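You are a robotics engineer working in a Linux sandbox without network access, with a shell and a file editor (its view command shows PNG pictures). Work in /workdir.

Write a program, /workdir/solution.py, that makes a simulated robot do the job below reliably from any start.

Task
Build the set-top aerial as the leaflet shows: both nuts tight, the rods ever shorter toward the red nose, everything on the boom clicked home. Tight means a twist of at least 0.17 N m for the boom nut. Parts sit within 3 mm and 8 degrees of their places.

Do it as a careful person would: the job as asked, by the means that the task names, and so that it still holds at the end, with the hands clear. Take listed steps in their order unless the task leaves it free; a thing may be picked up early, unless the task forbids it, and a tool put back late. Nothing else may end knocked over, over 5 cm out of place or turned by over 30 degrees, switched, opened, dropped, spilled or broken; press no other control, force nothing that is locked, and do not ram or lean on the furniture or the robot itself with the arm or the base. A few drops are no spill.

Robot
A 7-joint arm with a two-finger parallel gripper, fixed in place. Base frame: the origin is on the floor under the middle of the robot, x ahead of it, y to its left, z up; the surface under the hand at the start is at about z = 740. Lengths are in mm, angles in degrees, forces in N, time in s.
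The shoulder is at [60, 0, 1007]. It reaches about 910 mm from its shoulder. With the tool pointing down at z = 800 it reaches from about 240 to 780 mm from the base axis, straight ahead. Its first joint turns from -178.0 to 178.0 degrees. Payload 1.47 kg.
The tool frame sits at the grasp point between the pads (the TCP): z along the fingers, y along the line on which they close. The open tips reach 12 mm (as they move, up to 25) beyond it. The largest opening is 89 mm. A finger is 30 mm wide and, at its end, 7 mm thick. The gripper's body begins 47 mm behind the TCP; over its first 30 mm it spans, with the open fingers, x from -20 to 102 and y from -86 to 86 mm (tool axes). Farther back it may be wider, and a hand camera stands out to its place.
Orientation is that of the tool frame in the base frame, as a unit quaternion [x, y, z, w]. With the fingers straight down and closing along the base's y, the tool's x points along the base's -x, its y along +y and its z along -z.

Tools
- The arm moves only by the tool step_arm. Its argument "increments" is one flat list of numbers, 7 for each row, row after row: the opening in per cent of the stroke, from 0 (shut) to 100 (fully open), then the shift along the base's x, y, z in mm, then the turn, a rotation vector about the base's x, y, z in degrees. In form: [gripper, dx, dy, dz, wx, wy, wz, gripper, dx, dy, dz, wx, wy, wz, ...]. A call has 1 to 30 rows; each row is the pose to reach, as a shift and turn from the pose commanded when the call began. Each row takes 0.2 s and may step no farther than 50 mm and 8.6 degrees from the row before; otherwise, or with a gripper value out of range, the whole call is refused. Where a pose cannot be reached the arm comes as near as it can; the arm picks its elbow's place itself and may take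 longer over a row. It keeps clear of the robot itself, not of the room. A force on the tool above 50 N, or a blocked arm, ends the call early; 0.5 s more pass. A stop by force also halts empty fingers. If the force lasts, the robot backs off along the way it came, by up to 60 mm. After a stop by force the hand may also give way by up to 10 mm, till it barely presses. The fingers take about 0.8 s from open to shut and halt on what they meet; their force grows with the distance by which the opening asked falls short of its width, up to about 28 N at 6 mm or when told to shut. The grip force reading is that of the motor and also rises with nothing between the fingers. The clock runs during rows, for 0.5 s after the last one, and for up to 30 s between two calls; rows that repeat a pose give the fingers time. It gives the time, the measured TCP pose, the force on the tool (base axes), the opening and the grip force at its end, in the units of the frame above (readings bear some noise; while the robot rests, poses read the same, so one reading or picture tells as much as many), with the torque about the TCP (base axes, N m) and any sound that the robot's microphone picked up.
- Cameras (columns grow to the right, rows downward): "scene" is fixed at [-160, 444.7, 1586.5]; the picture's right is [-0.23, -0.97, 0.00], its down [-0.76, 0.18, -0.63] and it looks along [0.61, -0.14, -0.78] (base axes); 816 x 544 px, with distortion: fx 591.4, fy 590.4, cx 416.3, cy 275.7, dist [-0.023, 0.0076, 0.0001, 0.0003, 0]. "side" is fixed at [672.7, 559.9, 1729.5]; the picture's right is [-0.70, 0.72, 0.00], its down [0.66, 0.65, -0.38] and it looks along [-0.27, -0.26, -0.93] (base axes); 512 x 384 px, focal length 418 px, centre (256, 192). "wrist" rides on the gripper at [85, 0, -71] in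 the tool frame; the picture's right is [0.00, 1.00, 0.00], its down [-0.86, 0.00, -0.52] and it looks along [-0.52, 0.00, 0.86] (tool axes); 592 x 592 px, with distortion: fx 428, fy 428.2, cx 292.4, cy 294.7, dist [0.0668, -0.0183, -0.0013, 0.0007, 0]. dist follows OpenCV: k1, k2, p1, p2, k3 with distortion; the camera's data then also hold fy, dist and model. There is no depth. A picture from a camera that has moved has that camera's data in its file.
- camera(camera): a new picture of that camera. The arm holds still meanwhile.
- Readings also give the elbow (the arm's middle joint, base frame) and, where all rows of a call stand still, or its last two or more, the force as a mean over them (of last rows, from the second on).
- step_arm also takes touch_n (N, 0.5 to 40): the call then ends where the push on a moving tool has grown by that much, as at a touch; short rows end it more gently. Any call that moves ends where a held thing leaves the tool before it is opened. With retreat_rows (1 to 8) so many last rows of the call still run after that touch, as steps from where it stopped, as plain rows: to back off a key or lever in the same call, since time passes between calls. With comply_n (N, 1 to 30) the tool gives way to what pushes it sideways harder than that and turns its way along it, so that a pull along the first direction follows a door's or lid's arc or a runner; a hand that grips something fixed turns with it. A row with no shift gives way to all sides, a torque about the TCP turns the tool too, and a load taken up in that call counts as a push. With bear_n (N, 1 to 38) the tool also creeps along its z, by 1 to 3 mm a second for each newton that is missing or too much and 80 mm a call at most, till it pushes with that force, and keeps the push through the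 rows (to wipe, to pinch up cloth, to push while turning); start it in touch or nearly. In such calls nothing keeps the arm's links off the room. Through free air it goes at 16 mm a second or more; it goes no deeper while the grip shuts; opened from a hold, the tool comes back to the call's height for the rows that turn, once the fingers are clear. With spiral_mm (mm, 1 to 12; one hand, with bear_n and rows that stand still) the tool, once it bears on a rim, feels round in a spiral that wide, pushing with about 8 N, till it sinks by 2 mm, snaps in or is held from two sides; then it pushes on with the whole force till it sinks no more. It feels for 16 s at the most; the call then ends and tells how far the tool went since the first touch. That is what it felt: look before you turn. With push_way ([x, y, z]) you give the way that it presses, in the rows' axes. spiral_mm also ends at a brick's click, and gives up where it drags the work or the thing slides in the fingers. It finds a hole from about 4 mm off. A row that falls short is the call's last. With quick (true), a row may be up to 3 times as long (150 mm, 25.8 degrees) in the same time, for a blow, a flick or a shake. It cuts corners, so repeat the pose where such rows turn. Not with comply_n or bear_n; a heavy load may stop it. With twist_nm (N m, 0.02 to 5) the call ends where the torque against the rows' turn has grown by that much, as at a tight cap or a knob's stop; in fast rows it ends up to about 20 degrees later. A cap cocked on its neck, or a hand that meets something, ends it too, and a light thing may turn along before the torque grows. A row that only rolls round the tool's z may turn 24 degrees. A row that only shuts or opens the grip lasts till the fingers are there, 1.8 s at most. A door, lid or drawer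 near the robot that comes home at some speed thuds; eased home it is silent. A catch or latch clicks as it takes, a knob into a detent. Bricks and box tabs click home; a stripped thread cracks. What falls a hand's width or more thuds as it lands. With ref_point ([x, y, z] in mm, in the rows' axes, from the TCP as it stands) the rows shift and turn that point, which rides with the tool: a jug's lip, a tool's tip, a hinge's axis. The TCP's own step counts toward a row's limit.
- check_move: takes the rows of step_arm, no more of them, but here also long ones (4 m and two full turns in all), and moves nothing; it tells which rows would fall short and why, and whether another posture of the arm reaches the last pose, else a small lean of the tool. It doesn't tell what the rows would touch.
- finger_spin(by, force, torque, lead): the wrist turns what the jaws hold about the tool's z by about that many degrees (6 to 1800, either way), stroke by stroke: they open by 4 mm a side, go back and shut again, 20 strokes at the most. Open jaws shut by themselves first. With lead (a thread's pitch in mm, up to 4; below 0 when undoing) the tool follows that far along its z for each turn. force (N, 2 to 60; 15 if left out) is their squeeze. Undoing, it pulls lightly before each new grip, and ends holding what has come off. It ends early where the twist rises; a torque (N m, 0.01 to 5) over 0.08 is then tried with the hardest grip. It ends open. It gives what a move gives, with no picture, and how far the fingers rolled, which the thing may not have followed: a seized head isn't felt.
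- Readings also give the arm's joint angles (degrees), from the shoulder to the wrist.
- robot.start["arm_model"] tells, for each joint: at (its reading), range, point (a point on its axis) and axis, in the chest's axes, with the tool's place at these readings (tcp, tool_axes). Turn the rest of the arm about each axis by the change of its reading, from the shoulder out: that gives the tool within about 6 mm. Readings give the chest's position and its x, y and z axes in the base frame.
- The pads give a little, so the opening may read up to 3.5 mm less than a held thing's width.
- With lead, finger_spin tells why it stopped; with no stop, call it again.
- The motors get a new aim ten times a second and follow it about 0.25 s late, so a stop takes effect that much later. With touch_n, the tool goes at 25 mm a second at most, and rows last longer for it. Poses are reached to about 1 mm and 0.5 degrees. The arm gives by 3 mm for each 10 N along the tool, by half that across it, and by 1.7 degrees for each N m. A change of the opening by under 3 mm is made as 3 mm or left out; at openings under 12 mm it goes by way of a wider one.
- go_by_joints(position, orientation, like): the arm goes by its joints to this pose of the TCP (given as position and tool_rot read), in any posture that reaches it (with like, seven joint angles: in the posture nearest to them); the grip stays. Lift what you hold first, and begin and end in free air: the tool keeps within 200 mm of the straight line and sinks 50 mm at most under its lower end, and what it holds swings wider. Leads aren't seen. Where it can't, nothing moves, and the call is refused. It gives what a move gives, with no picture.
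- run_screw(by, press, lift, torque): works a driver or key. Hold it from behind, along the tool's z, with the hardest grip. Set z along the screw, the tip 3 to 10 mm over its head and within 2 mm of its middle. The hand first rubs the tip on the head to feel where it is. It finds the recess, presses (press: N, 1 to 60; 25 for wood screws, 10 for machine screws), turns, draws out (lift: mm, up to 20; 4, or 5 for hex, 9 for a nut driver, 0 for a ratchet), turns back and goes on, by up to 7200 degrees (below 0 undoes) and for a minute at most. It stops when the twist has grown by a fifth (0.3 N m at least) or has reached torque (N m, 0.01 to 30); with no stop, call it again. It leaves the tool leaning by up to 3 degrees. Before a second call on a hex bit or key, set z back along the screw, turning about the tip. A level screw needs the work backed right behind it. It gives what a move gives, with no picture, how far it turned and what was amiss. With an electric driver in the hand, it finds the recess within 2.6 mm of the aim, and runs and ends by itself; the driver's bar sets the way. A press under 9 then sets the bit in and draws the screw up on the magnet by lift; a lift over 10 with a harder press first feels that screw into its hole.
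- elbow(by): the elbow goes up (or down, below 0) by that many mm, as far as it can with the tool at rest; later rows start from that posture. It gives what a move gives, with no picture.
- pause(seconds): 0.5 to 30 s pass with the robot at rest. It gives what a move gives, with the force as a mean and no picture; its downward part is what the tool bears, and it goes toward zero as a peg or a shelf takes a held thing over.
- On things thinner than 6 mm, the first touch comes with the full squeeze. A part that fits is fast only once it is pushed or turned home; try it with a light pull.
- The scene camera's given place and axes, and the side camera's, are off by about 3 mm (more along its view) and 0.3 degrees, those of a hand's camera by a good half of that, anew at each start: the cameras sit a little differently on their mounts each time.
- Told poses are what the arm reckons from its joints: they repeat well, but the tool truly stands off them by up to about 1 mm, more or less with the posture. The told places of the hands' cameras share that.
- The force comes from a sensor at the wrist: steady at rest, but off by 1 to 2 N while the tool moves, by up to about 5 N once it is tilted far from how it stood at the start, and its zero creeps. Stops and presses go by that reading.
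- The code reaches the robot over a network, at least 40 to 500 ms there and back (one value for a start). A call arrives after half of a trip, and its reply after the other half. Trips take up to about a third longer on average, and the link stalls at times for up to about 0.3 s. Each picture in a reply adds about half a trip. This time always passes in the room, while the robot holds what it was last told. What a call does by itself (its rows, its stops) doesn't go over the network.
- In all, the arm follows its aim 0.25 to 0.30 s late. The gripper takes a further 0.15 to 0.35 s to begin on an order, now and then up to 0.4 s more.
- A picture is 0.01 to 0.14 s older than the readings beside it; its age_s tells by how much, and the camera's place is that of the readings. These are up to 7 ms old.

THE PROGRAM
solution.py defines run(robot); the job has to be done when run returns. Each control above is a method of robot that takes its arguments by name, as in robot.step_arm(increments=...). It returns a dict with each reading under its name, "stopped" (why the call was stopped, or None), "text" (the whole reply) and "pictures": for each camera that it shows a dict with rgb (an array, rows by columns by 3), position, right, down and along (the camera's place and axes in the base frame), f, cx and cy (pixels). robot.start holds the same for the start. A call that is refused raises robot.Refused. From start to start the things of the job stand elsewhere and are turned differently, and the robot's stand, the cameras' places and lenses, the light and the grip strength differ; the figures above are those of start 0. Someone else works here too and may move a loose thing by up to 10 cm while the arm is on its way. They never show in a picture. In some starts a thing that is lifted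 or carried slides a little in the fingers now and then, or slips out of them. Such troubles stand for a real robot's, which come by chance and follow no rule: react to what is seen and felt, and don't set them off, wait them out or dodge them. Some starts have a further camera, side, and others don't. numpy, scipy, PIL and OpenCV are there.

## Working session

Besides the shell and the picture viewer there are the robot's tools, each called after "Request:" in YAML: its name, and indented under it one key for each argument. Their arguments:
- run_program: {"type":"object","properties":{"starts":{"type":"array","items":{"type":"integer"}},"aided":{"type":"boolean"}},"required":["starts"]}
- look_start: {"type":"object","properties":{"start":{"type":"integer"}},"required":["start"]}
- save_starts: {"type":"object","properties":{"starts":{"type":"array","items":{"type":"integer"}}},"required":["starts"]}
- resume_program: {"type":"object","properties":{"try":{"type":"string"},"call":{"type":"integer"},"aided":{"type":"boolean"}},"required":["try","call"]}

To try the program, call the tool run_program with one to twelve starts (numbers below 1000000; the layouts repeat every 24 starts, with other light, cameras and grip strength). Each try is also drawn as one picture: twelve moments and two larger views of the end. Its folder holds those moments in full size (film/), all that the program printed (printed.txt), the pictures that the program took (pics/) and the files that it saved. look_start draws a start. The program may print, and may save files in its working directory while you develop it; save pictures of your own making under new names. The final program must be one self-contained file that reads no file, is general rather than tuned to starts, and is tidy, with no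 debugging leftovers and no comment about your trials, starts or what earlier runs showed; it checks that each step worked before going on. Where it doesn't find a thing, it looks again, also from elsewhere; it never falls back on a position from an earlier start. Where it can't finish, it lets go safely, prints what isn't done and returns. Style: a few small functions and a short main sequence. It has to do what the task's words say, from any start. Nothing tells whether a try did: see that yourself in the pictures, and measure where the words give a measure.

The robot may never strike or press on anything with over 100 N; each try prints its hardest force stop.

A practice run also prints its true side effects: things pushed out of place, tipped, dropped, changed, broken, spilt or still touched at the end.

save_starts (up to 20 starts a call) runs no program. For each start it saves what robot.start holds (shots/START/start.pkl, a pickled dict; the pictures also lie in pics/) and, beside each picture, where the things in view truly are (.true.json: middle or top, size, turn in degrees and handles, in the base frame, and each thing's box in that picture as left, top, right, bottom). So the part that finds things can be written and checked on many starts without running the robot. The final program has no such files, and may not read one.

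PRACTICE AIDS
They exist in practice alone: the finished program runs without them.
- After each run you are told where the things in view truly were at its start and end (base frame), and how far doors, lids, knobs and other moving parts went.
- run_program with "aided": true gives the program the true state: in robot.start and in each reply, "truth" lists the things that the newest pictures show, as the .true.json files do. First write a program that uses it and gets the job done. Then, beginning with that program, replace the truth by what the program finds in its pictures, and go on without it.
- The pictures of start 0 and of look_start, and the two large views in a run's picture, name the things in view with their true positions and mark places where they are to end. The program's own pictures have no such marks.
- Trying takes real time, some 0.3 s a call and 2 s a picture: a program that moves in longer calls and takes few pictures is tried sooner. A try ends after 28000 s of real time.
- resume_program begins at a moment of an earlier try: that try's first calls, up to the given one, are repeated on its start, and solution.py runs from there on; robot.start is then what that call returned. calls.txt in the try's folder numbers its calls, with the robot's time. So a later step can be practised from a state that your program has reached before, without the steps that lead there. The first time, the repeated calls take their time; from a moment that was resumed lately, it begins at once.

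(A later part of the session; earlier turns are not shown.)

Request:
run_program:
  starts: [229,230,231,232,233,234,235,236,237,238,239,240]

```text
start 229: the program ran to its end; ended at 1305 s after 575 calls; force stops 0; side effects: none; picture: runs/058_start229/film.png
truly, at the start (base frame, mm): aerial boom middle [296.0, 364.0, 763.0], turned -45.0 degrees; boom pillar middle [307.0, 419.0, 768.0], turned 168.0 degrees; boom pillar middle [211.0, 369.0, 760.0], turned -14.0 degrees; boom nut middle [375.0, 347.0, 754.0], turned 38.0 degrees; boom nut middle [552.0, 459.0, 754.0], turned 76.0 degrees; aerial rod middle [576.0, 280.0, 760.0], turned -45.0 degrees; aerial rod middle [235.0, 620.0, 760.0], turned -45.0 degrees; aerial rod middle [630.0, 226.0, 760.0], turned -45.0 degrees; aerial rod middle [181.0, 674.0, 760.0], turned -45.0 degrees; aerial rod middle [549.0, 306.0, 760.0], turned -45.0 degrees; aerial rod middle [155.0, 701.0, 760.0], turned -45.0 degrees; aerial rod middle [208.0, 647.0, 760.0], turned -45.0 degrees; aerial rod middle [603.0, 253.0, 760.0], turned -45.0 degrees; twin-rod reflector middle [434.0, 597.0, 779.0], turned 39.0 degrees; terminal box middle [296.0, 305.0, 760.0], turned -147.0 degrees; terminal box lid middle [362.0, 388.0, 755.0], turned -45.0 degrees
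truly, at the end (base frame, mm): aerial boom middle [401.0, 469.0, 809.0], turned -44.0 degrees; boom pillar middle [319.0, 548.0, 782.0], turned 172.0 degrees; boom pillar middle [478.0, 393.0, 782.0], turned -32.0 degrees; boom nut middle [478.0, 393.0, 822.0], turned 48.0 degrees; boom nut middle [319.0, 548.0, 822.0], turned 45.0 degrees; aerial rod middle [341.0, 527.0, 818.0], turned -44.0 degrees; aerial rod middle [364.0, 505.0, 818.0], turned -44.0 degrees; aerial rod middle [387.0, 483.0, 818.0], turned -44.0 degrees; aerial rod middle [410.0, 460.0, 818.0], turned -44.0 degrees; aerial rod middle [433.0, 438.0, 818.0], turned 136.0 degrees; aerial rod middle [456.0, 416.0, 818.0], turned -44.0 degrees; aerial rod middle [502.0, 371.0, 818.0], turned -44.0 degrees; aerial rod middle [525.0, 349.0, 818.0], turned -44.0 degrees; twin-rod reflector middle [274.0, 593.0, 837.0], turned -45.0 degrees; terminal box middle [297.0, 570.0, 822.0], turned 136.0 degrees; terminal box lid middle [297.0, 570.0, 839.0], turned -45.0 degrees
The nut needs another try: the nut is not where it should be.
The nut needs another try: it does not go on.
The aerial is built.

start 230: the program ran to its end; ended at 1447 s after 551 calls; force stops 0; side effects: none; picture: runs/058_start230/film.png
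truly, at the start (base frame, mm): aerial boom middle [296.0, 364.0, 763.0], turned -45.0 degrees; boom pillar middle [304.0, 605.0, 768.0], turned -63.0 degrees; boom pillar middle [276.0, 474.0, 768.0], turned -45.0 degrees; boom nut middle [396.0, 332.0, 754.0], turned 48.0 degrees; boom nut middle [537.0, 438.0, 754.0], turned 30.0 degrees; aerial rod middle [576.0, 279.0, 760.0], turned -45.0 degrees; aerial rod middle [235.0, 620.0, 760.0], turned -45.0 degrees; aerial rod middle [659.0, 216.0, 757.0], turned -47.0 degrees; aerial rod middle [182.0, 674.0, 760.0], turned -45.0 degrees; aerial rod middle [560.0, 344.0, 757.0], turned -61.0 degrees; aerial rod middle [155.0, 701.0, 760.0], turned -45.0 degrees; aerial rod middle [209.0, 647.0, 760.0], turned -45.0 degrees; aerial rod middle [603.0, 252.0, 760.0], turned -45.0 degrees; twin-rod reflector middle [435.0, 569.0, 779.0], turned 45.0 degrees; terminal box middle [313.0, 405.0, 760.0], turned -64.0 degrees; terminal box lid middle [362.0, 387.0, 755.0], turned -45.0 degrees
truly, at the end (base frame, mm): aerial boom middle [402.0, 470.0, 809.0], turned -45.0 degrees; boom pillar middle [322.0, 550.0, 782.0], turned -66.0 degrees; boom pillar middle [479.0, 393.0, 782.0], turned -73.0 degrees; boom nut middle [479.0, 393.0, 822.0], turned 20.0 degrees; boom nut middle [322.0, 550.0, 822.0], turned 98.0 degrees; aerial rod middle [343.0, 529.0, 818.0], turned -45.0 degrees; aerial rod middle [366.0, 506.0, 818.0], turned -46.0 degrees; aerial rod middle [389.0, 483.0, 818.0], turned -45.0 degrees; aerial rod middle [411.0, 461.0, 818.0], turned -45.0 degrees; aerial rod middle [434.0, 438.0, 818.0], turned -45.0 degrees; aerial rod middle [456.0, 415.0, 818.0], turned -45.0 degrees; aerial rod middle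 [501.0, 370.0, 818.0], turned -45.0 degrees; aerial rod middle [524.0, 347.0, 818.0], turned -45.0 degrees; twin-rod reflector middle [277.0, 596.0, 837.0], turned 134.0 degrees; terminal box middle [300.0, 573.0, 822.0], turned 135.0 degrees; terminal box lid middle [300.0, 573.0, 839.0], turned -46.0 degrees
The aerial is built.

start 231: the program ran to its end; ended at 1626 s after 689 calls; force stops 0; side effects: none; picture: runs/058_start231/film.png
truly, at the start (base frame, mm): aerial boom middle [261.0, 329.0, 763.0], turned -45.0 degrees; boom pillar middle [251.0, 552.0, 768.0], turned 84.0 degrees; boom pillar middle [96.0, 580.0, 768.0], turned -129.0 degrees; boom nut middle [545.0, 377.0, 754.0], turned -100.0 degrees; boom nut middle [468.0, 286.0, 754.0], turned -129.0 degrees; aerial rod middle [541.0, 244.0, 760.0], turned -45.0 degrees; aerial rod middle [200.0, 585.0, 760.0], turned -45.0 degrees; aerial rod middle [595.0, 190.0, 760.0], turned -45.0 degrees; aerial rod middle [139.0, 738.0, 749.0], turned -51.0 degrees; aerial rod middle [514.0, 271.0, 760.0], turned -45.0 degrees; aerial rod middle [155.0, 701.0, 757.0], turned -47.0 degrees; aerial rod middle [128.0, 559.0, 757.0], turned 128.0 degrees; aerial rod middle [568.0, 217.0, 760.0], turned -45.0 degrees; twin-rod reflector middle [399.0, 534.0, 779.0], turned 45.0 degrees; terminal box middle [286.0, 393.0, 764.0], turned -45.0 degrees; terminal box lid middle [318.0, 327.0, 755.0], turned 52.0 degrees
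truly, at the end (base frame, mm): aerial boom middle [364.0, 435.0, 809.0], turned -45.0 degrees; boom pillar middle [285.0, 514.0, 782.0], turned 70.0 degrees; boom pillar middle [442.0, 358.0, 782.0], turned -177.0 degrees; boom nut middle [285.0, 514.0, 822.0], turned -133.0 degrees; boom nut middle [442.0, 357.0, 822.0], turned -33.0 degrees; aerial rod middle [306.0, 493.0, 818.0], turned -45.0 degrees; aerial rod middle [328.0, 471.0, 818.0], turned -45.0 degrees; aerial rod middle [351.0, 448.0, 818.0], turned -45.0 degrees; aerial rod middle [374.0, 425.0, 818.0], turned -45.0 degrees; aerial rod middle [396.0, 403.0, 818.0], turned 135.0 degrees; aerial rod middle [419.0, 380.0, 818.0], turned 135.0 degrees; aerial rod middle [464.0, 335.0, 818.0], turned 135.0 degrees; aerial rod middle [487.0, 312.0, 818.0], turned -45.0 degrees; twin-rod reflector middle [239.0, 560.0, 837.0], turned -45.0 degrees; terminal box middle [262.0, 537.0, 822.0], turned -45.0 degrees; terminal box lid middle [262.0, 537.0, 839.0], turned 135.0 degrees
The boom needs another try: it did not come away freely.
The boom has dropped out of the fingers.
The rod 260 needs another try: something lies in the way.
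The rod 200 needs another try: the fingers met something.
The rod 200 needs another try: the fingers met something.
The rod 200 needs another try: the fingers met something.
The rod 200 needs another try: the fingers met something.
The aerial is built.

start 232: the program ran to its end; ended at 1228 s after 498 calls; force stops 0; side effects: none; picture: runs/058_start232/film.png
truly, at the start (base frame, mm): aerial boom middle [402.0, 258.0, 763.0], turned -45.0 degrees; boom pillar middle [243.0, 472.0, 768.0], turned -161.0 degrees; boom pillar middle [387.0, 506.0, 768.0], turned -50.0 degrees; boom nut middle [509.0, 241.0, 754.0], turned -45.0 degrees; boom nut middle [586.0, 210.0, 754.0], turned 150.0 degrees; aerial rod middle [682.0, 174.0, 760.0], turned -45.0 degrees; aerial rod middle [341.0, 514.0, 760.0], turned -45.0 degrees; aerial rod middle [732.0, 43.0, 749.0], turned 142.0 degrees; aerial rod middle [288.0, 568.0, 760.0], turned -45.0 degrees; aerial rod middle [655.0, 200.0, 760.0], turned -45.0 degrees; aerial rod middle [261.0, 595.0, 760.0], turned -45.0 degrees; aerial rod middle [314.0, 541.0, 760.0], turned -45.0 degrees; aerial rod middle [709.0, 147.0, 760.0], turned -45.0 degrees; twin-rod reflector middle [541.0, 463.0, 779.0], turned 45.0 degrees; terminal box middle [428.0, 322.0, 764.0], turned -45.0 degrees; terminal box lid middle [674.0, 328.0, 755.0], turned -67.0 degrees
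truly, at the end (base frame, mm): aerial boom middle [506.0, 362.0, 809.0], turned -45.0 degrees; boom pillar middle [584.0, 285.0, 782.0], turned 146.0 degrees; boom pillar middle [427.0, 442.0, 782.0], turned -68.0 degrees; boom nut middle [584.0, 285.0, 822.0], turned -87.0 degrees; boom nut middle [427.0, 442.0, 822.0], turned -166.0 degrees; aerial rod middle [448.0, 420.0, 818.0], turned -45.0 degrees; aerial rod middle [470.0, 398.0, 818.0], turned -45.0 degrees; aerial rod middle [493.0, 375.0, 818.0], turned -45.0 degrees; aerial rod middle [516.0, 352.0, 818.0], turned -45.0 degrees; aerial rod middle [538.0, 330.0, 818.0], turned -45.0 degrees; aerial rod middle [561.0, 307.0, 818.0], turned -45.0 degrees; aerial rod middle [606.0, 262.0, 818.0], turned -45.0 degrees; aerial rod middle [629.0, 239.0, 818.0], turned -45.0 degrees; twin-rod reflector middle [381.0, 487.0, 837.0], turned 135.0 degrees; terminal box middle [404.0, 464.0, 822.0], turned -45.0 degrees; terminal box lid middle [404.0, 464.0, 839.0], turned -45.0 degrees
The aerial is built.

start 233: the program ran to its end; ended at 1266 s after 541 calls; force stops 0; side effects: none; picture: runs/058_start233/film.png
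truly, at the start (base frame, mm): aerial boom middle [402.0, 329.0, 763.0], turned -45.0 degrees; boom pillar middle [395.0, 579.0, 768.0], turned 116.0 degrees; boom pillar middle [399.0, 397.0, 768.0], turned 162.0 degrees; boom nut middle [509.0, 311.0, 754.0], turned -45.0 degrees; boom nut middle [665.0, 415.0, 754.0], turned -159.0 degrees; aerial rod middle [682.0, 244.0, 760.0], turned -45.0 degrees; aerial rod middle [341.0, 585.0, 760.0], turned -45.0 degrees; aerial rod middle [736.0, 191.0, 760.0], turned -45.0 degrees; aerial rod middle [288.0, 639.0, 760.0], turned -45.0 degrees; aerial rod middle [655.0, 271.0, 760.0], turned -45.0 degrees; aerial rod middle [261.0, 665.0, 760.0], turned -45.0 degrees; aerial rod middle [314.0, 612.0, 760.0], turned -45.0 degrees; aerial rod middle [709.0, 217.0, 760.0], turned -45.0 degrees; twin-rod reflector middle [556.0, 544.0, 779.0], turned 35.0 degrees; terminal box middle [341.0, 495.0, 760.0], turned -3.0 degrees; terminal box lid middle [433.0, 359.0, 755.0], turned -55.0 degrees
truly, at the end (base frame, mm): aerial boom middle [506.0, 432.0, 809.0], turned -46.0 degrees; boom pillar middle [583.0, 355.0, 782.0], turned 80.0 degrees; boom pillar middle [428.0, 513.0, 782.0], turned 156.0 degrees; boom nut middle [427.0, 513.0, 822.0], turned -83.0 degrees; boom nut middle [583.0, 355.0, 822.0], turned 107.0 degrees; aerial rod middle [448.0, 491.0, 818.0], turned -46.0 degrees; aerial rod middle [470.0, 469.0, 818.0], turned -46.0 degrees; aerial rod middle [493.0, 446.0, 818.0], turned -46.0 degrees; aerial rod middle [515.0, 423.0, 818.0], turned -46.0 degrees; aerial rod middle [537.0, 400.0, 818.0], turned -46.0 degrees; aerial rod middle [560.0, 377.0, 818.0], turned -46.0 degrees; aerial rod middle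 [604.0, 331.0, 818.0], turned -46.0 degrees; aerial rod middle [627.0, 308.0, 818.0], turned -46.0 degrees; twin-rod reflector middle [383.0, 559.0, 837.0], turned -46.0 degrees; terminal box middle [405.0, 536.0, 822.0], turned 134.0 degrees; terminal box lid middle [405.0, 536.0, 839.0], turned -46.0 degrees
The rod 120 needs another try: the rod 120 is not where it should be.
The aerial is built.

start 234: the program ran to its end; ended at 1262 s after 594 calls; force stops 0; side effects: none; picture: runs/058_start234/film.png
truly, at the start (base frame, mm): aerial boom middle [332.0, 329.0, 763.0], turned -45.0 degrees; boom pillar middle [312.0, 542.0, 768.0], turned -47.0 degrees; boom pillar middle [336.0, 420.0, 768.0], turned 49.0 degrees; boom nut middle [322.0, 286.0, 754.0], turned 46.0 degrees; boom nut middle [377.0, 390.0, 754.0], turned -32.0 degrees; aerial rod middle [612.0, 244.0, 760.0], turned -45.0 degrees; aerial rod middle [271.0, 585.0, 760.0], turned -45.0 degrees; aerial rod middle [665.0, 190.0, 760.0], turned -45.0 degrees; aerial rod middle [261.0, 680.0, 757.0], turned 125.0 degrees; aerial rod middle [585.0, 271.0, 760.0], turned -45.0 degrees; aerial rod middle [190.0, 665.0, 760.0], turned -45.0 degrees; aerial rod middle [244.0, 612.0, 760.0], turned -45.0 degrees; aerial rod middle [638.0, 217.0, 760.0], turned -45.0 degrees; twin-rod reflector middle [470.0, 534.0, 779.0], turned 45.0 degrees; terminal box middle [384.0, 210.0, 759.0], turned -135.0 degrees; terminal box lid middle [588.0, 412.0, 755.0], turned -25.0 degrees
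truly, at the end (base frame, mm): aerial boom middle [437.0, 434.0, 809.0], turned -45.0 degrees; boom pillar middle [514.0, 357.0, 782.0], turned -82.0 degrees; boom pillar middle [357.0, 514.0, 782.0], turned 42.0 degrees; boom nut middle [514.0, 357.0, 822.0], turned 21.0 degrees; boom nut middle [357.0, 514.0, 822.0], turned -87.0 degrees; aerial rod middle [378.0, 493.0, 818.0], turned -45.0 degrees; aerial rod middle [401.0, 470.0, 818.0], turned 135.0 degrees; aerial rod middle [423.0, 447.0, 818.0], turned -45.0 degrees; aerial rod middle [446.0, 425.0, 818.0], turned -45.0 degrees; aerial rod middle [469.0, 402.0, 818.0], turned -45.0 degrees; aerial rod middle [491.0, 380.0, 818.0], turned -45.0 degrees; aerial rod middle [537.0, 334.0, 818.0], turned -45.0 degrees; aerial rod middle [559.0, 312.0, 818.0], turned -45.0 degrees; twin-rod reflector middle [311.0, 559.0, 837.0], turned -45.0 degrees; terminal box middle [334.0, 536.0, 822.0], turned 135.0 degrees; terminal box lid middle [334.0, 536.0, 839.0], turned -45.0 degrees
The box needs another try: the box is not where it should be.
The lid needs another try: it does not sit in the fingers as it should.
The aerial is built.

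start 235: the program ran to its end; ended at 1293 s after 609 calls; force stops 0; side effects: none; picture: runs/058_start235/film.png
truly, at the start (base frame, mm): aerial boom middle [402.0, 329.0, 763.0], turned -45.0 degrees; boom pillar middle [378.0, 405.0, 768.0], turned 135.0 degrees; boom pillar middle [226.0, 528.0, 768.0], turned -74.0 degrees; boom nut middle [696.0, 373.0, 754.0], turned 17.0 degrees; boom nut middle [620.0, 312.0, 754.0], turned -170.0 degrees; aerial rod middle [682.0, 244.0, 760.0], turned -45.0 degrees; aerial rod middle [341.0, 585.0, 760.0], turned -45.0 degrees; aerial rod middle [741.0, 171.0, 757.0], turned -49.0 degrees; aerial rod middle [288.0, 639.0, 760.0], turned -45.0 degrees; aerial rod middle [655.0, 271.0, 760.0], turned -45.0 degrees; aerial rod middle [204.0, 615.0, 757.0], turned -49.0 degrees; aerial rod middle [314.0, 612.0, 760.0], turned -45.0 degrees; aerial rod middle [709.0, 217.0, 760.0], turned -45.0 degrees; twin-rod reflector middle [541.0, 534.0, 779.0], turned 45.0 degrees; terminal box middle [428.0, 393.0, 764.0], turned -45.0 degrees; terminal box lid middle [462.0, 326.0, 755.0], turned 61.0 degrees
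truly, at the end (base frame, mm): aerial boom middle [507.0, 435.0, 809.0], turned -45.0 degrees; boom pillar middle [428.0, 515.0, 782.0], turned 138.0 degrees; boom pillar middle [584.0, 357.0, 782.0], turned -121.0 degrees; boom nut middle [584.0, 357.0, 822.0], turned -87.0 degrees; boom nut middle [427.0, 514.0, 822.0], turned 113.0 degrees; aerial rod middle [449.0, 494.0, 817.0], turned -46.0 degrees; aerial rod middle [471.0, 471.0, 818.0], turned -45.0 degrees; aerial rod middle [494.0, 448.0, 818.0], turned 135.0 degrees; aerial rod middle [516.0, 425.0, 818.0], turned -45.0 degrees; aerial rod middle [539.0, 403.0, 818.0], turned -45.0 degrees; aerial rod middle [561.0, 380.0, 818.0], turned 135.0 degrees; aerial rod middle [606.0, 334.0, 818.0], turned -45.0 degrees; aerial rod middle [629.0, 312.0, 818.0], turned -45.0 degrees; twin-rod reflector middle [383.0, 561.0, 837.0], turned -45.0 degrees; terminal box middle [405.0, 538.0, 822.0], turned -45.0 degrees; terminal box lid middle [405.0, 538.0, 839.0], turned 135.0 degrees
The aerial is built.

start 236: the program ran to its end; ended at 1188 s after 506 calls; force stops 0; side effects: none; picture: runs/058_start236/film.png
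truly, at the start (base frame, mm): aerial boom middle [332.0, 329.0, 763.0], turned -45.0 degrees; boom pillar middle [320.0, 445.0, 768.0], turned -180.0 degrees; boom pillar middle [352.0, 591.0, 768.0], turned -90.0 degrees; boom nut middle [361.0, 373.0, 754.0], turned 67.0 degrees; boom nut middle [572.0, 316.0, 754.0], turned 111.0 degrees; aerial rod middle [612.0, 244.0, 760.0], turned -45.0 degrees; aerial rod middle [271.0, 585.0, 760.0], turned -45.0 degrees; aerial rod middle [665.0, 190.0, 760.0], turned -45.0 degrees; aerial rod middle [217.0, 639.0, 760.0], turned -45.0 degrees; aerial rod middle [585.0, 271.0, 760.0], turned -45.0 degrees; aerial rod middle [190.0, 665.0, 760.0], turned -45.0 degrees; aerial rod middle [244.0, 612.0, 760.0], turned -45.0 degrees; aerial rod middle [639.0, 217.0, 760.0], turned -45.0 degrees; twin-rod reflector middle [470.0, 534.0, 779.0], turned 45.0 degrees; terminal box middle [192.0, 395.0, 755.0], turned -138.0 degrees; terminal box lid middle [397.0, 352.0, 755.0], turned -45.0 degrees
truly, at the end (base frame, mm): aerial boom middle [438.0, 433.0, 809.0], turned -45.0 degrees; boom pillar middle [514.0, 356.0, 782.0], turned 162.0 degrees; boom pillar middle [357.0, 513.0, 782.0], turned -92.0 degrees; boom nut middle [514.0, 356.0, 822.0], turned 52.0 degrees; boom nut middle [357.0, 513.0, 822.0], turned 12.0 degrees; aerial rod middle [379.0, 492.0, 818.0], turned -45.0 degrees; aerial rod middle [402.0, 469.0, 818.0], turned -45.0 degrees; aerial rod middle [424.0, 446.0, 818.0], turned -45.0 degrees; aerial rod middle [447.0, 424.0, 818.0], turned -45.0 degrees; aerial rod middle [469.0, 401.0, 818.0], turned -45.0 degrees; aerial rod middle [492.0, 378.0, 818.0], turned -46.0 degrees; aerial rod middle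 [537.0, 333.0, 818.0], turned -45.0 degrees; aerial rod middle [559.0, 310.0, 818.0], turned -46.0 degrees; twin-rod reflector middle [313.0, 559.0, 837.0], turned -45.0 degrees; terminal box middle [336.0, 536.0, 822.0], turned 135.0 degrees; terminal box lid middle [336.0, 536.0, 839.0], turned -46.0 degrees
The rod 180 needs another try: the rod 180 is not where it should be.
The aerial is built.

start 237: the program ran to its end; ended at 1108 s after 507 calls; force stops 0; side effects: none; picture: runs/058_start237/film.png
truly, at the start (base frame, mm): aerial boom middle [332.0, 258.0, 763.0], turned -45.0 degrees; boom pillar middle [292.0, 462.0, 768.0], turned 59.0 degrees; boom pillar middle [329.0, 374.0, 768.0], turned -171.0 degrees; boom nut middle [612.0, 355.0, 754.0], turned 107.0 degrees; boom nut middle [529.0, 224.0, 754.0], turned 151.0 degrees; aerial rod middle [612.0, 173.0, 760.0], turned -45.0 degrees; aerial rod middle [271.0, 514.0, 760.0], turned -45.0 degrees; aerial rod middle [665.0, 120.0, 760.0], turned -45.0 degrees; aerial rod middle [217.0, 568.0, 760.0], turned -45.0 degrees; aerial rod middle [585.0, 200.0, 760.0], turned -45.0 degrees; aerial rod middle [156.0, 568.0, 757.0], turned 130.0 degrees; aerial rod middle [244.0, 541.0, 760.0], turned -45.0 degrees; aerial rod middle [638.0, 147.0, 760.0], turned -45.0 degrees; twin-rod reflector middle [470.0, 463.0, 779.0], turned 45.0 degrees; terminal box middle [357.0, 322.0, 764.0], turned -45.0 degrees; terminal box lid middle [397.0, 282.0, 755.0], turned -45.0 degrees
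truly, at the end (base frame, mm): aerial boom middle [434.0, 362.0, 809.0], turned -45.0 degrees; boom pillar middle [355.0, 441.0, 782.0], turned 48.0 degrees; boom pillar middle [513.0, 285.0, 782.0], turned 168.0 degrees; boom nut middle [355.0, 442.0, 822.0], turned 81.0 degrees; boom nut middle [513.0, 286.0, 822.0], turned 99.0 degrees; aerial rod middle [375.0, 420.0, 818.0], turned -45.0 degrees; aerial rod middle [398.0, 398.0, 818.0], turned 136.0 degrees; aerial rod middle [421.0, 375.0, 818.0], turned -45.0 degrees; aerial rod middle [444.0, 353.0, 818.0], turned -44.0 degrees; aerial rod middle [466.0, 330.0, 818.0], turned -45.0 degrees; aerial rod middle [489.0, 308.0, 818.0], turned 135.0 degrees; aerial rod middle [535.0, 263.0, 818.0], turned -45.0 degrees; aerial rod middle [558.0, 240.0, 818.0], turned -45.0 degrees; twin-rod reflector middle [308.0, 486.0, 837.0], turned -44.0 degrees; terminal box middle [331.0, 464.0, 822.0], turned -45.0 degrees; terminal box lid middle [331.0, 464.0, 839.0], turned -44.0 degrees
The rod 160 needs another try: the hand was stopped on its way.
The aerial is built.

start 238: the program ran to its end; ended at 1499 s after 572 calls; force stops 0; side effects: none; picture: runs/058_start238/film.png
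truly, at the start (base frame, mm): aerial boom middle [373.0, 230.0, 763.0], turned 133.0 degrees; boom pillar middle [341.0, 460.0, 768.0], turned 64.0 degrees; boom pillar middle [370.0, 307.0, 768.0], turned -170.0 degrees; boom nut middle [568.0, 113.0, 754.0], turned -166.0 degrees; boom nut middle [516.0, 163.0, 754.0], turned -45.0 degrees; aerial rod middle [647.0, 138.0, 760.0], turned -45.0 degrees; aerial rod middle [306.0, 479.0, 760.0], turned -45.0 degrees; aerial rod middle [701.0, 84.0, 760.0], turned -45.0 degrees; aerial rod middle [252.0, 533.0, 760.0], turned -45.0 degrees; aerial rod middle [636.0, 223.0, 757.0], turned 131.0 degrees; aerial rod middle [183.0, 587.0, 750.0], turned -159.0 degrees; aerial rod middle [279.0, 506.0, 760.0], turned -45.0 degrees; aerial rod middle [674.0, 111.0, 760.0], turned -45.0 degrees; twin-rod reflector middle [505.0, 428.0, 779.0], turned 45.0 degrees; terminal box middle [289.0, 229.0, 755.0], turned -135.0 degrees; terminal box lid middle [433.0, 246.0, 755.0], turned -45.0 degrees
truly, at the end (base frame, mm): aerial boom middle [472.0, 328.0, 809.0], turned -45.0 degrees; boom pillar middle [393.0, 408.0, 782.0], turned 44.0 degrees; boom pillar middle [548.0, 251.0, 782.0], turned 167.0 degrees; boom nut middle [549.0, 251.0, 822.0], turned -175.0 degrees; boom nut middle [392.0, 408.0, 822.0], turned -68.0 degrees; aerial rod middle [414.0, 387.0, 818.0], turned -45.0 degrees; aerial rod middle [436.0, 364.0, 818.0], turned 135.0 degrees; aerial rod middle [459.0, 342.0, 818.0], turned -45.0 degrees; aerial rod middle [482.0, 319.0, 818.0], turned -45.0 degrees; aerial rod middle [504.0, 296.0, 818.0], turned 135.0 degrees; aerial rod middle [527.0, 274.0, 818.0], turned -45.0 degrees; aerial rod middle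 [572.0, 228.0, 818.0], turned -45.0 degrees; aerial rod middle [595.0, 206.0, 818.0], turned -45.0 degrees; twin-rod reflector middle [347.0, 453.0, 837.0], turned 135.0 degrees; terminal box middle [370.0, 431.0, 822.0], turned 135.0 degrees; terminal box lid middle [370.0, 431.0, 839.0], turned -46.0 degrees
The box needs another try: the hand was stopped on its way.
The box has dropped out of the fingers.
The aerial is built.

start 239: the program ran to its end; ended at 1025 s after 458 calls; force stops 0; side effects: none; picture: runs/058_start239/film.png
truly, at the start (base frame, mm): aerial boom middle [367.0, 223.0, 763.0], turned -45.0 degrees; boom pillar middle [365.0, 599.0, 768.0], turned -35.0 degrees; boom pillar middle [344.0, 304.0, 768.0], turned 81.0 degrees; boom nut middle [693.0, 266.0, 754.0], turned 154.0 degrees; boom nut middle [617.0, 291.0, 754.0], turned -175.0 degrees; aerial rod middle [647.0, 138.0, 760.0], turned -45.0 degrees; aerial rod middle [306.0, 479.0, 760.0], turned -45.0 degrees; aerial rod middle [701.0, 84.0, 760.0], turned -45.0 degrees; aerial rod middle [252.0, 533.0, 760.0], turned -45.0 degrees; aerial rod middle [620.0, 165.0, 760.0], turned -45.0 degrees; aerial rod middle [225.0, 559.0, 760.0], turned -45.0 degrees; aerial rod middle [279.0, 506.0, 760.0], turned -45.0 degrees; aerial rod middle [674.0, 111.0, 760.0], turned -45.0 degrees; twin-rod reflector middle [505.0, 428.0, 779.0], turned 45.0 degrees; terminal box middle [392.0, 287.0, 764.0], turned -45.0 degrees; terminal box lid middle [515.0, 61.0, 755.0], turned -37.0 degrees
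truly, at the end (base frame, mm): aerial boom middle [471.0, 328.0, 809.0], turned -45.0 degrees; boom pillar middle [392.0, 408.0, 782.0], turned -51.0 degrees; boom pillar middle [549.0, 251.0, 782.0], turned 70.0 degrees; boom nut middle [392.0, 408.0, 822.0], turned 148.0 degrees; boom nut middle [548.0, 251.0, 822.0], turned 146.0 degrees; aerial rod middle [412.0, 387.0, 818.0], turned -45.0 degrees; aerial rod middle [435.0, 364.0, 818.0], turned -45.0 degrees; aerial rod middle [457.0, 341.0, 818.0], turned -45.0 degrees; aerial rod middle [480.0, 318.0, 818.0], turned -46.0 degrees; aerial rod middle [503.0, 296.0, 818.0], turned -45.0 degrees; aerial rod middle [525.0, 273.0, 818.0], turned -45.0 degrees; aerial rod middle [570.0, 228.0, 818.0], turned -45.0 degrees; aerial rod middle [593.0, 205.0, 818.0], turned -46.0 degrees; twin-rod reflector middle [346.0, 453.0, 837.0], turned 135.0 degrees; terminal box middle [369.0, 431.0, 822.0], turned -45.0 degrees; terminal box lid middle [369.0, 431.0, 839.0], turned -45.0 degrees
The rod 260 needs another try: the fingers missed it.
The aerial is built.

start 240: the program ran to its end; ended at 1305 s after 528 calls; force stops 0; side effects: none; picture: runs/058_start240/film.png
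truly, at the start (base frame, mm): aerial boom middle [358.0, 275.0, 763.0], turned -45.0 degrees; boom pillar middle [261.0, 426.0, 768.0], turned 43.0 degrees; boom pillar middle [324.0, 404.0, 768.0], turned 44.0 degrees; boom nut middle [642.0, 367.0, 754.0], turned -160.0 degrees; boom nut middle [438.0, 264.0, 754.0], turned -132.0 degrees; aerial rod middle [647.0, 209.0, 760.0], turned -45.0 degrees; aerial rod middle [306.0, 550.0, 760.0], turned -45.0 degrees; aerial rod middle [701.0, 155.0, 760.0], turned -45.0 degrees; aerial rod middle [252.0, 603.0, 760.0], turned -45.0 degrees; aerial rod middle [594.0, 242.0, 757.0], turned -57.0 degrees; aerial rod middle [225.0, 630.0, 760.0], turned -45.0 degrees; aerial rod middle [279.0, 576.0, 760.0], turned -45.0 degrees; aerial rod middle [674.0, 182.0, 760.0], turned -45.0 degrees; twin-rod reflector middle [505.0, 499.0, 779.0], turned 45.0 degrees; terminal box middle [307.0, 493.0, 760.0], turned -138.0 degrees; terminal box lid middle [433.0, 317.0, 755.0], turned -45.0 degrees
truly, at the end (base frame, mm): aerial boom middle [471.0, 399.0, 809.0], turned -45.0 degrees; boom pillar middle [549.0, 322.0, 782.0], turned 13.0 degrees; boom pillar middle [391.0, 479.0, 782.0], turned 27.0 degrees; boom nut middle [391.0, 479.0, 822.0], turned 172.0 degrees; boom nut middle [549.0, 322.0, 822.0], turned -142.0 degrees; aerial rod middle [412.0, 458.0, 818.0], turned -45.0 degrees; aerial rod middle [435.0, 435.0, 818.0], turned 135.0 degrees; aerial rod middle [457.0, 412.0, 818.0], turned -45.0 degrees; aerial rod middle [480.0, 390.0, 818.0], turned -45.0 degrees; aerial rod middle [503.0, 367.0, 818.0], turned 135.0 degrees; aerial rod middle [525.0, 345.0, 818.0], turned -45.0 degrees; aerial rod middle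 [571.0, 300.0, 818.0], turned -45.0 degrees; aerial rod middle [593.0, 277.0, 818.0], turned -45.0 degrees; twin-rod reflector middle [345.0, 524.0, 837.0], turned -45.0 degrees; terminal box middle [368.0, 501.0, 822.0], turned 135.0 degrees; terminal box lid middle [368.0, 501.0, 839.0], turned -44.0 degrees
The aerial is built.
```

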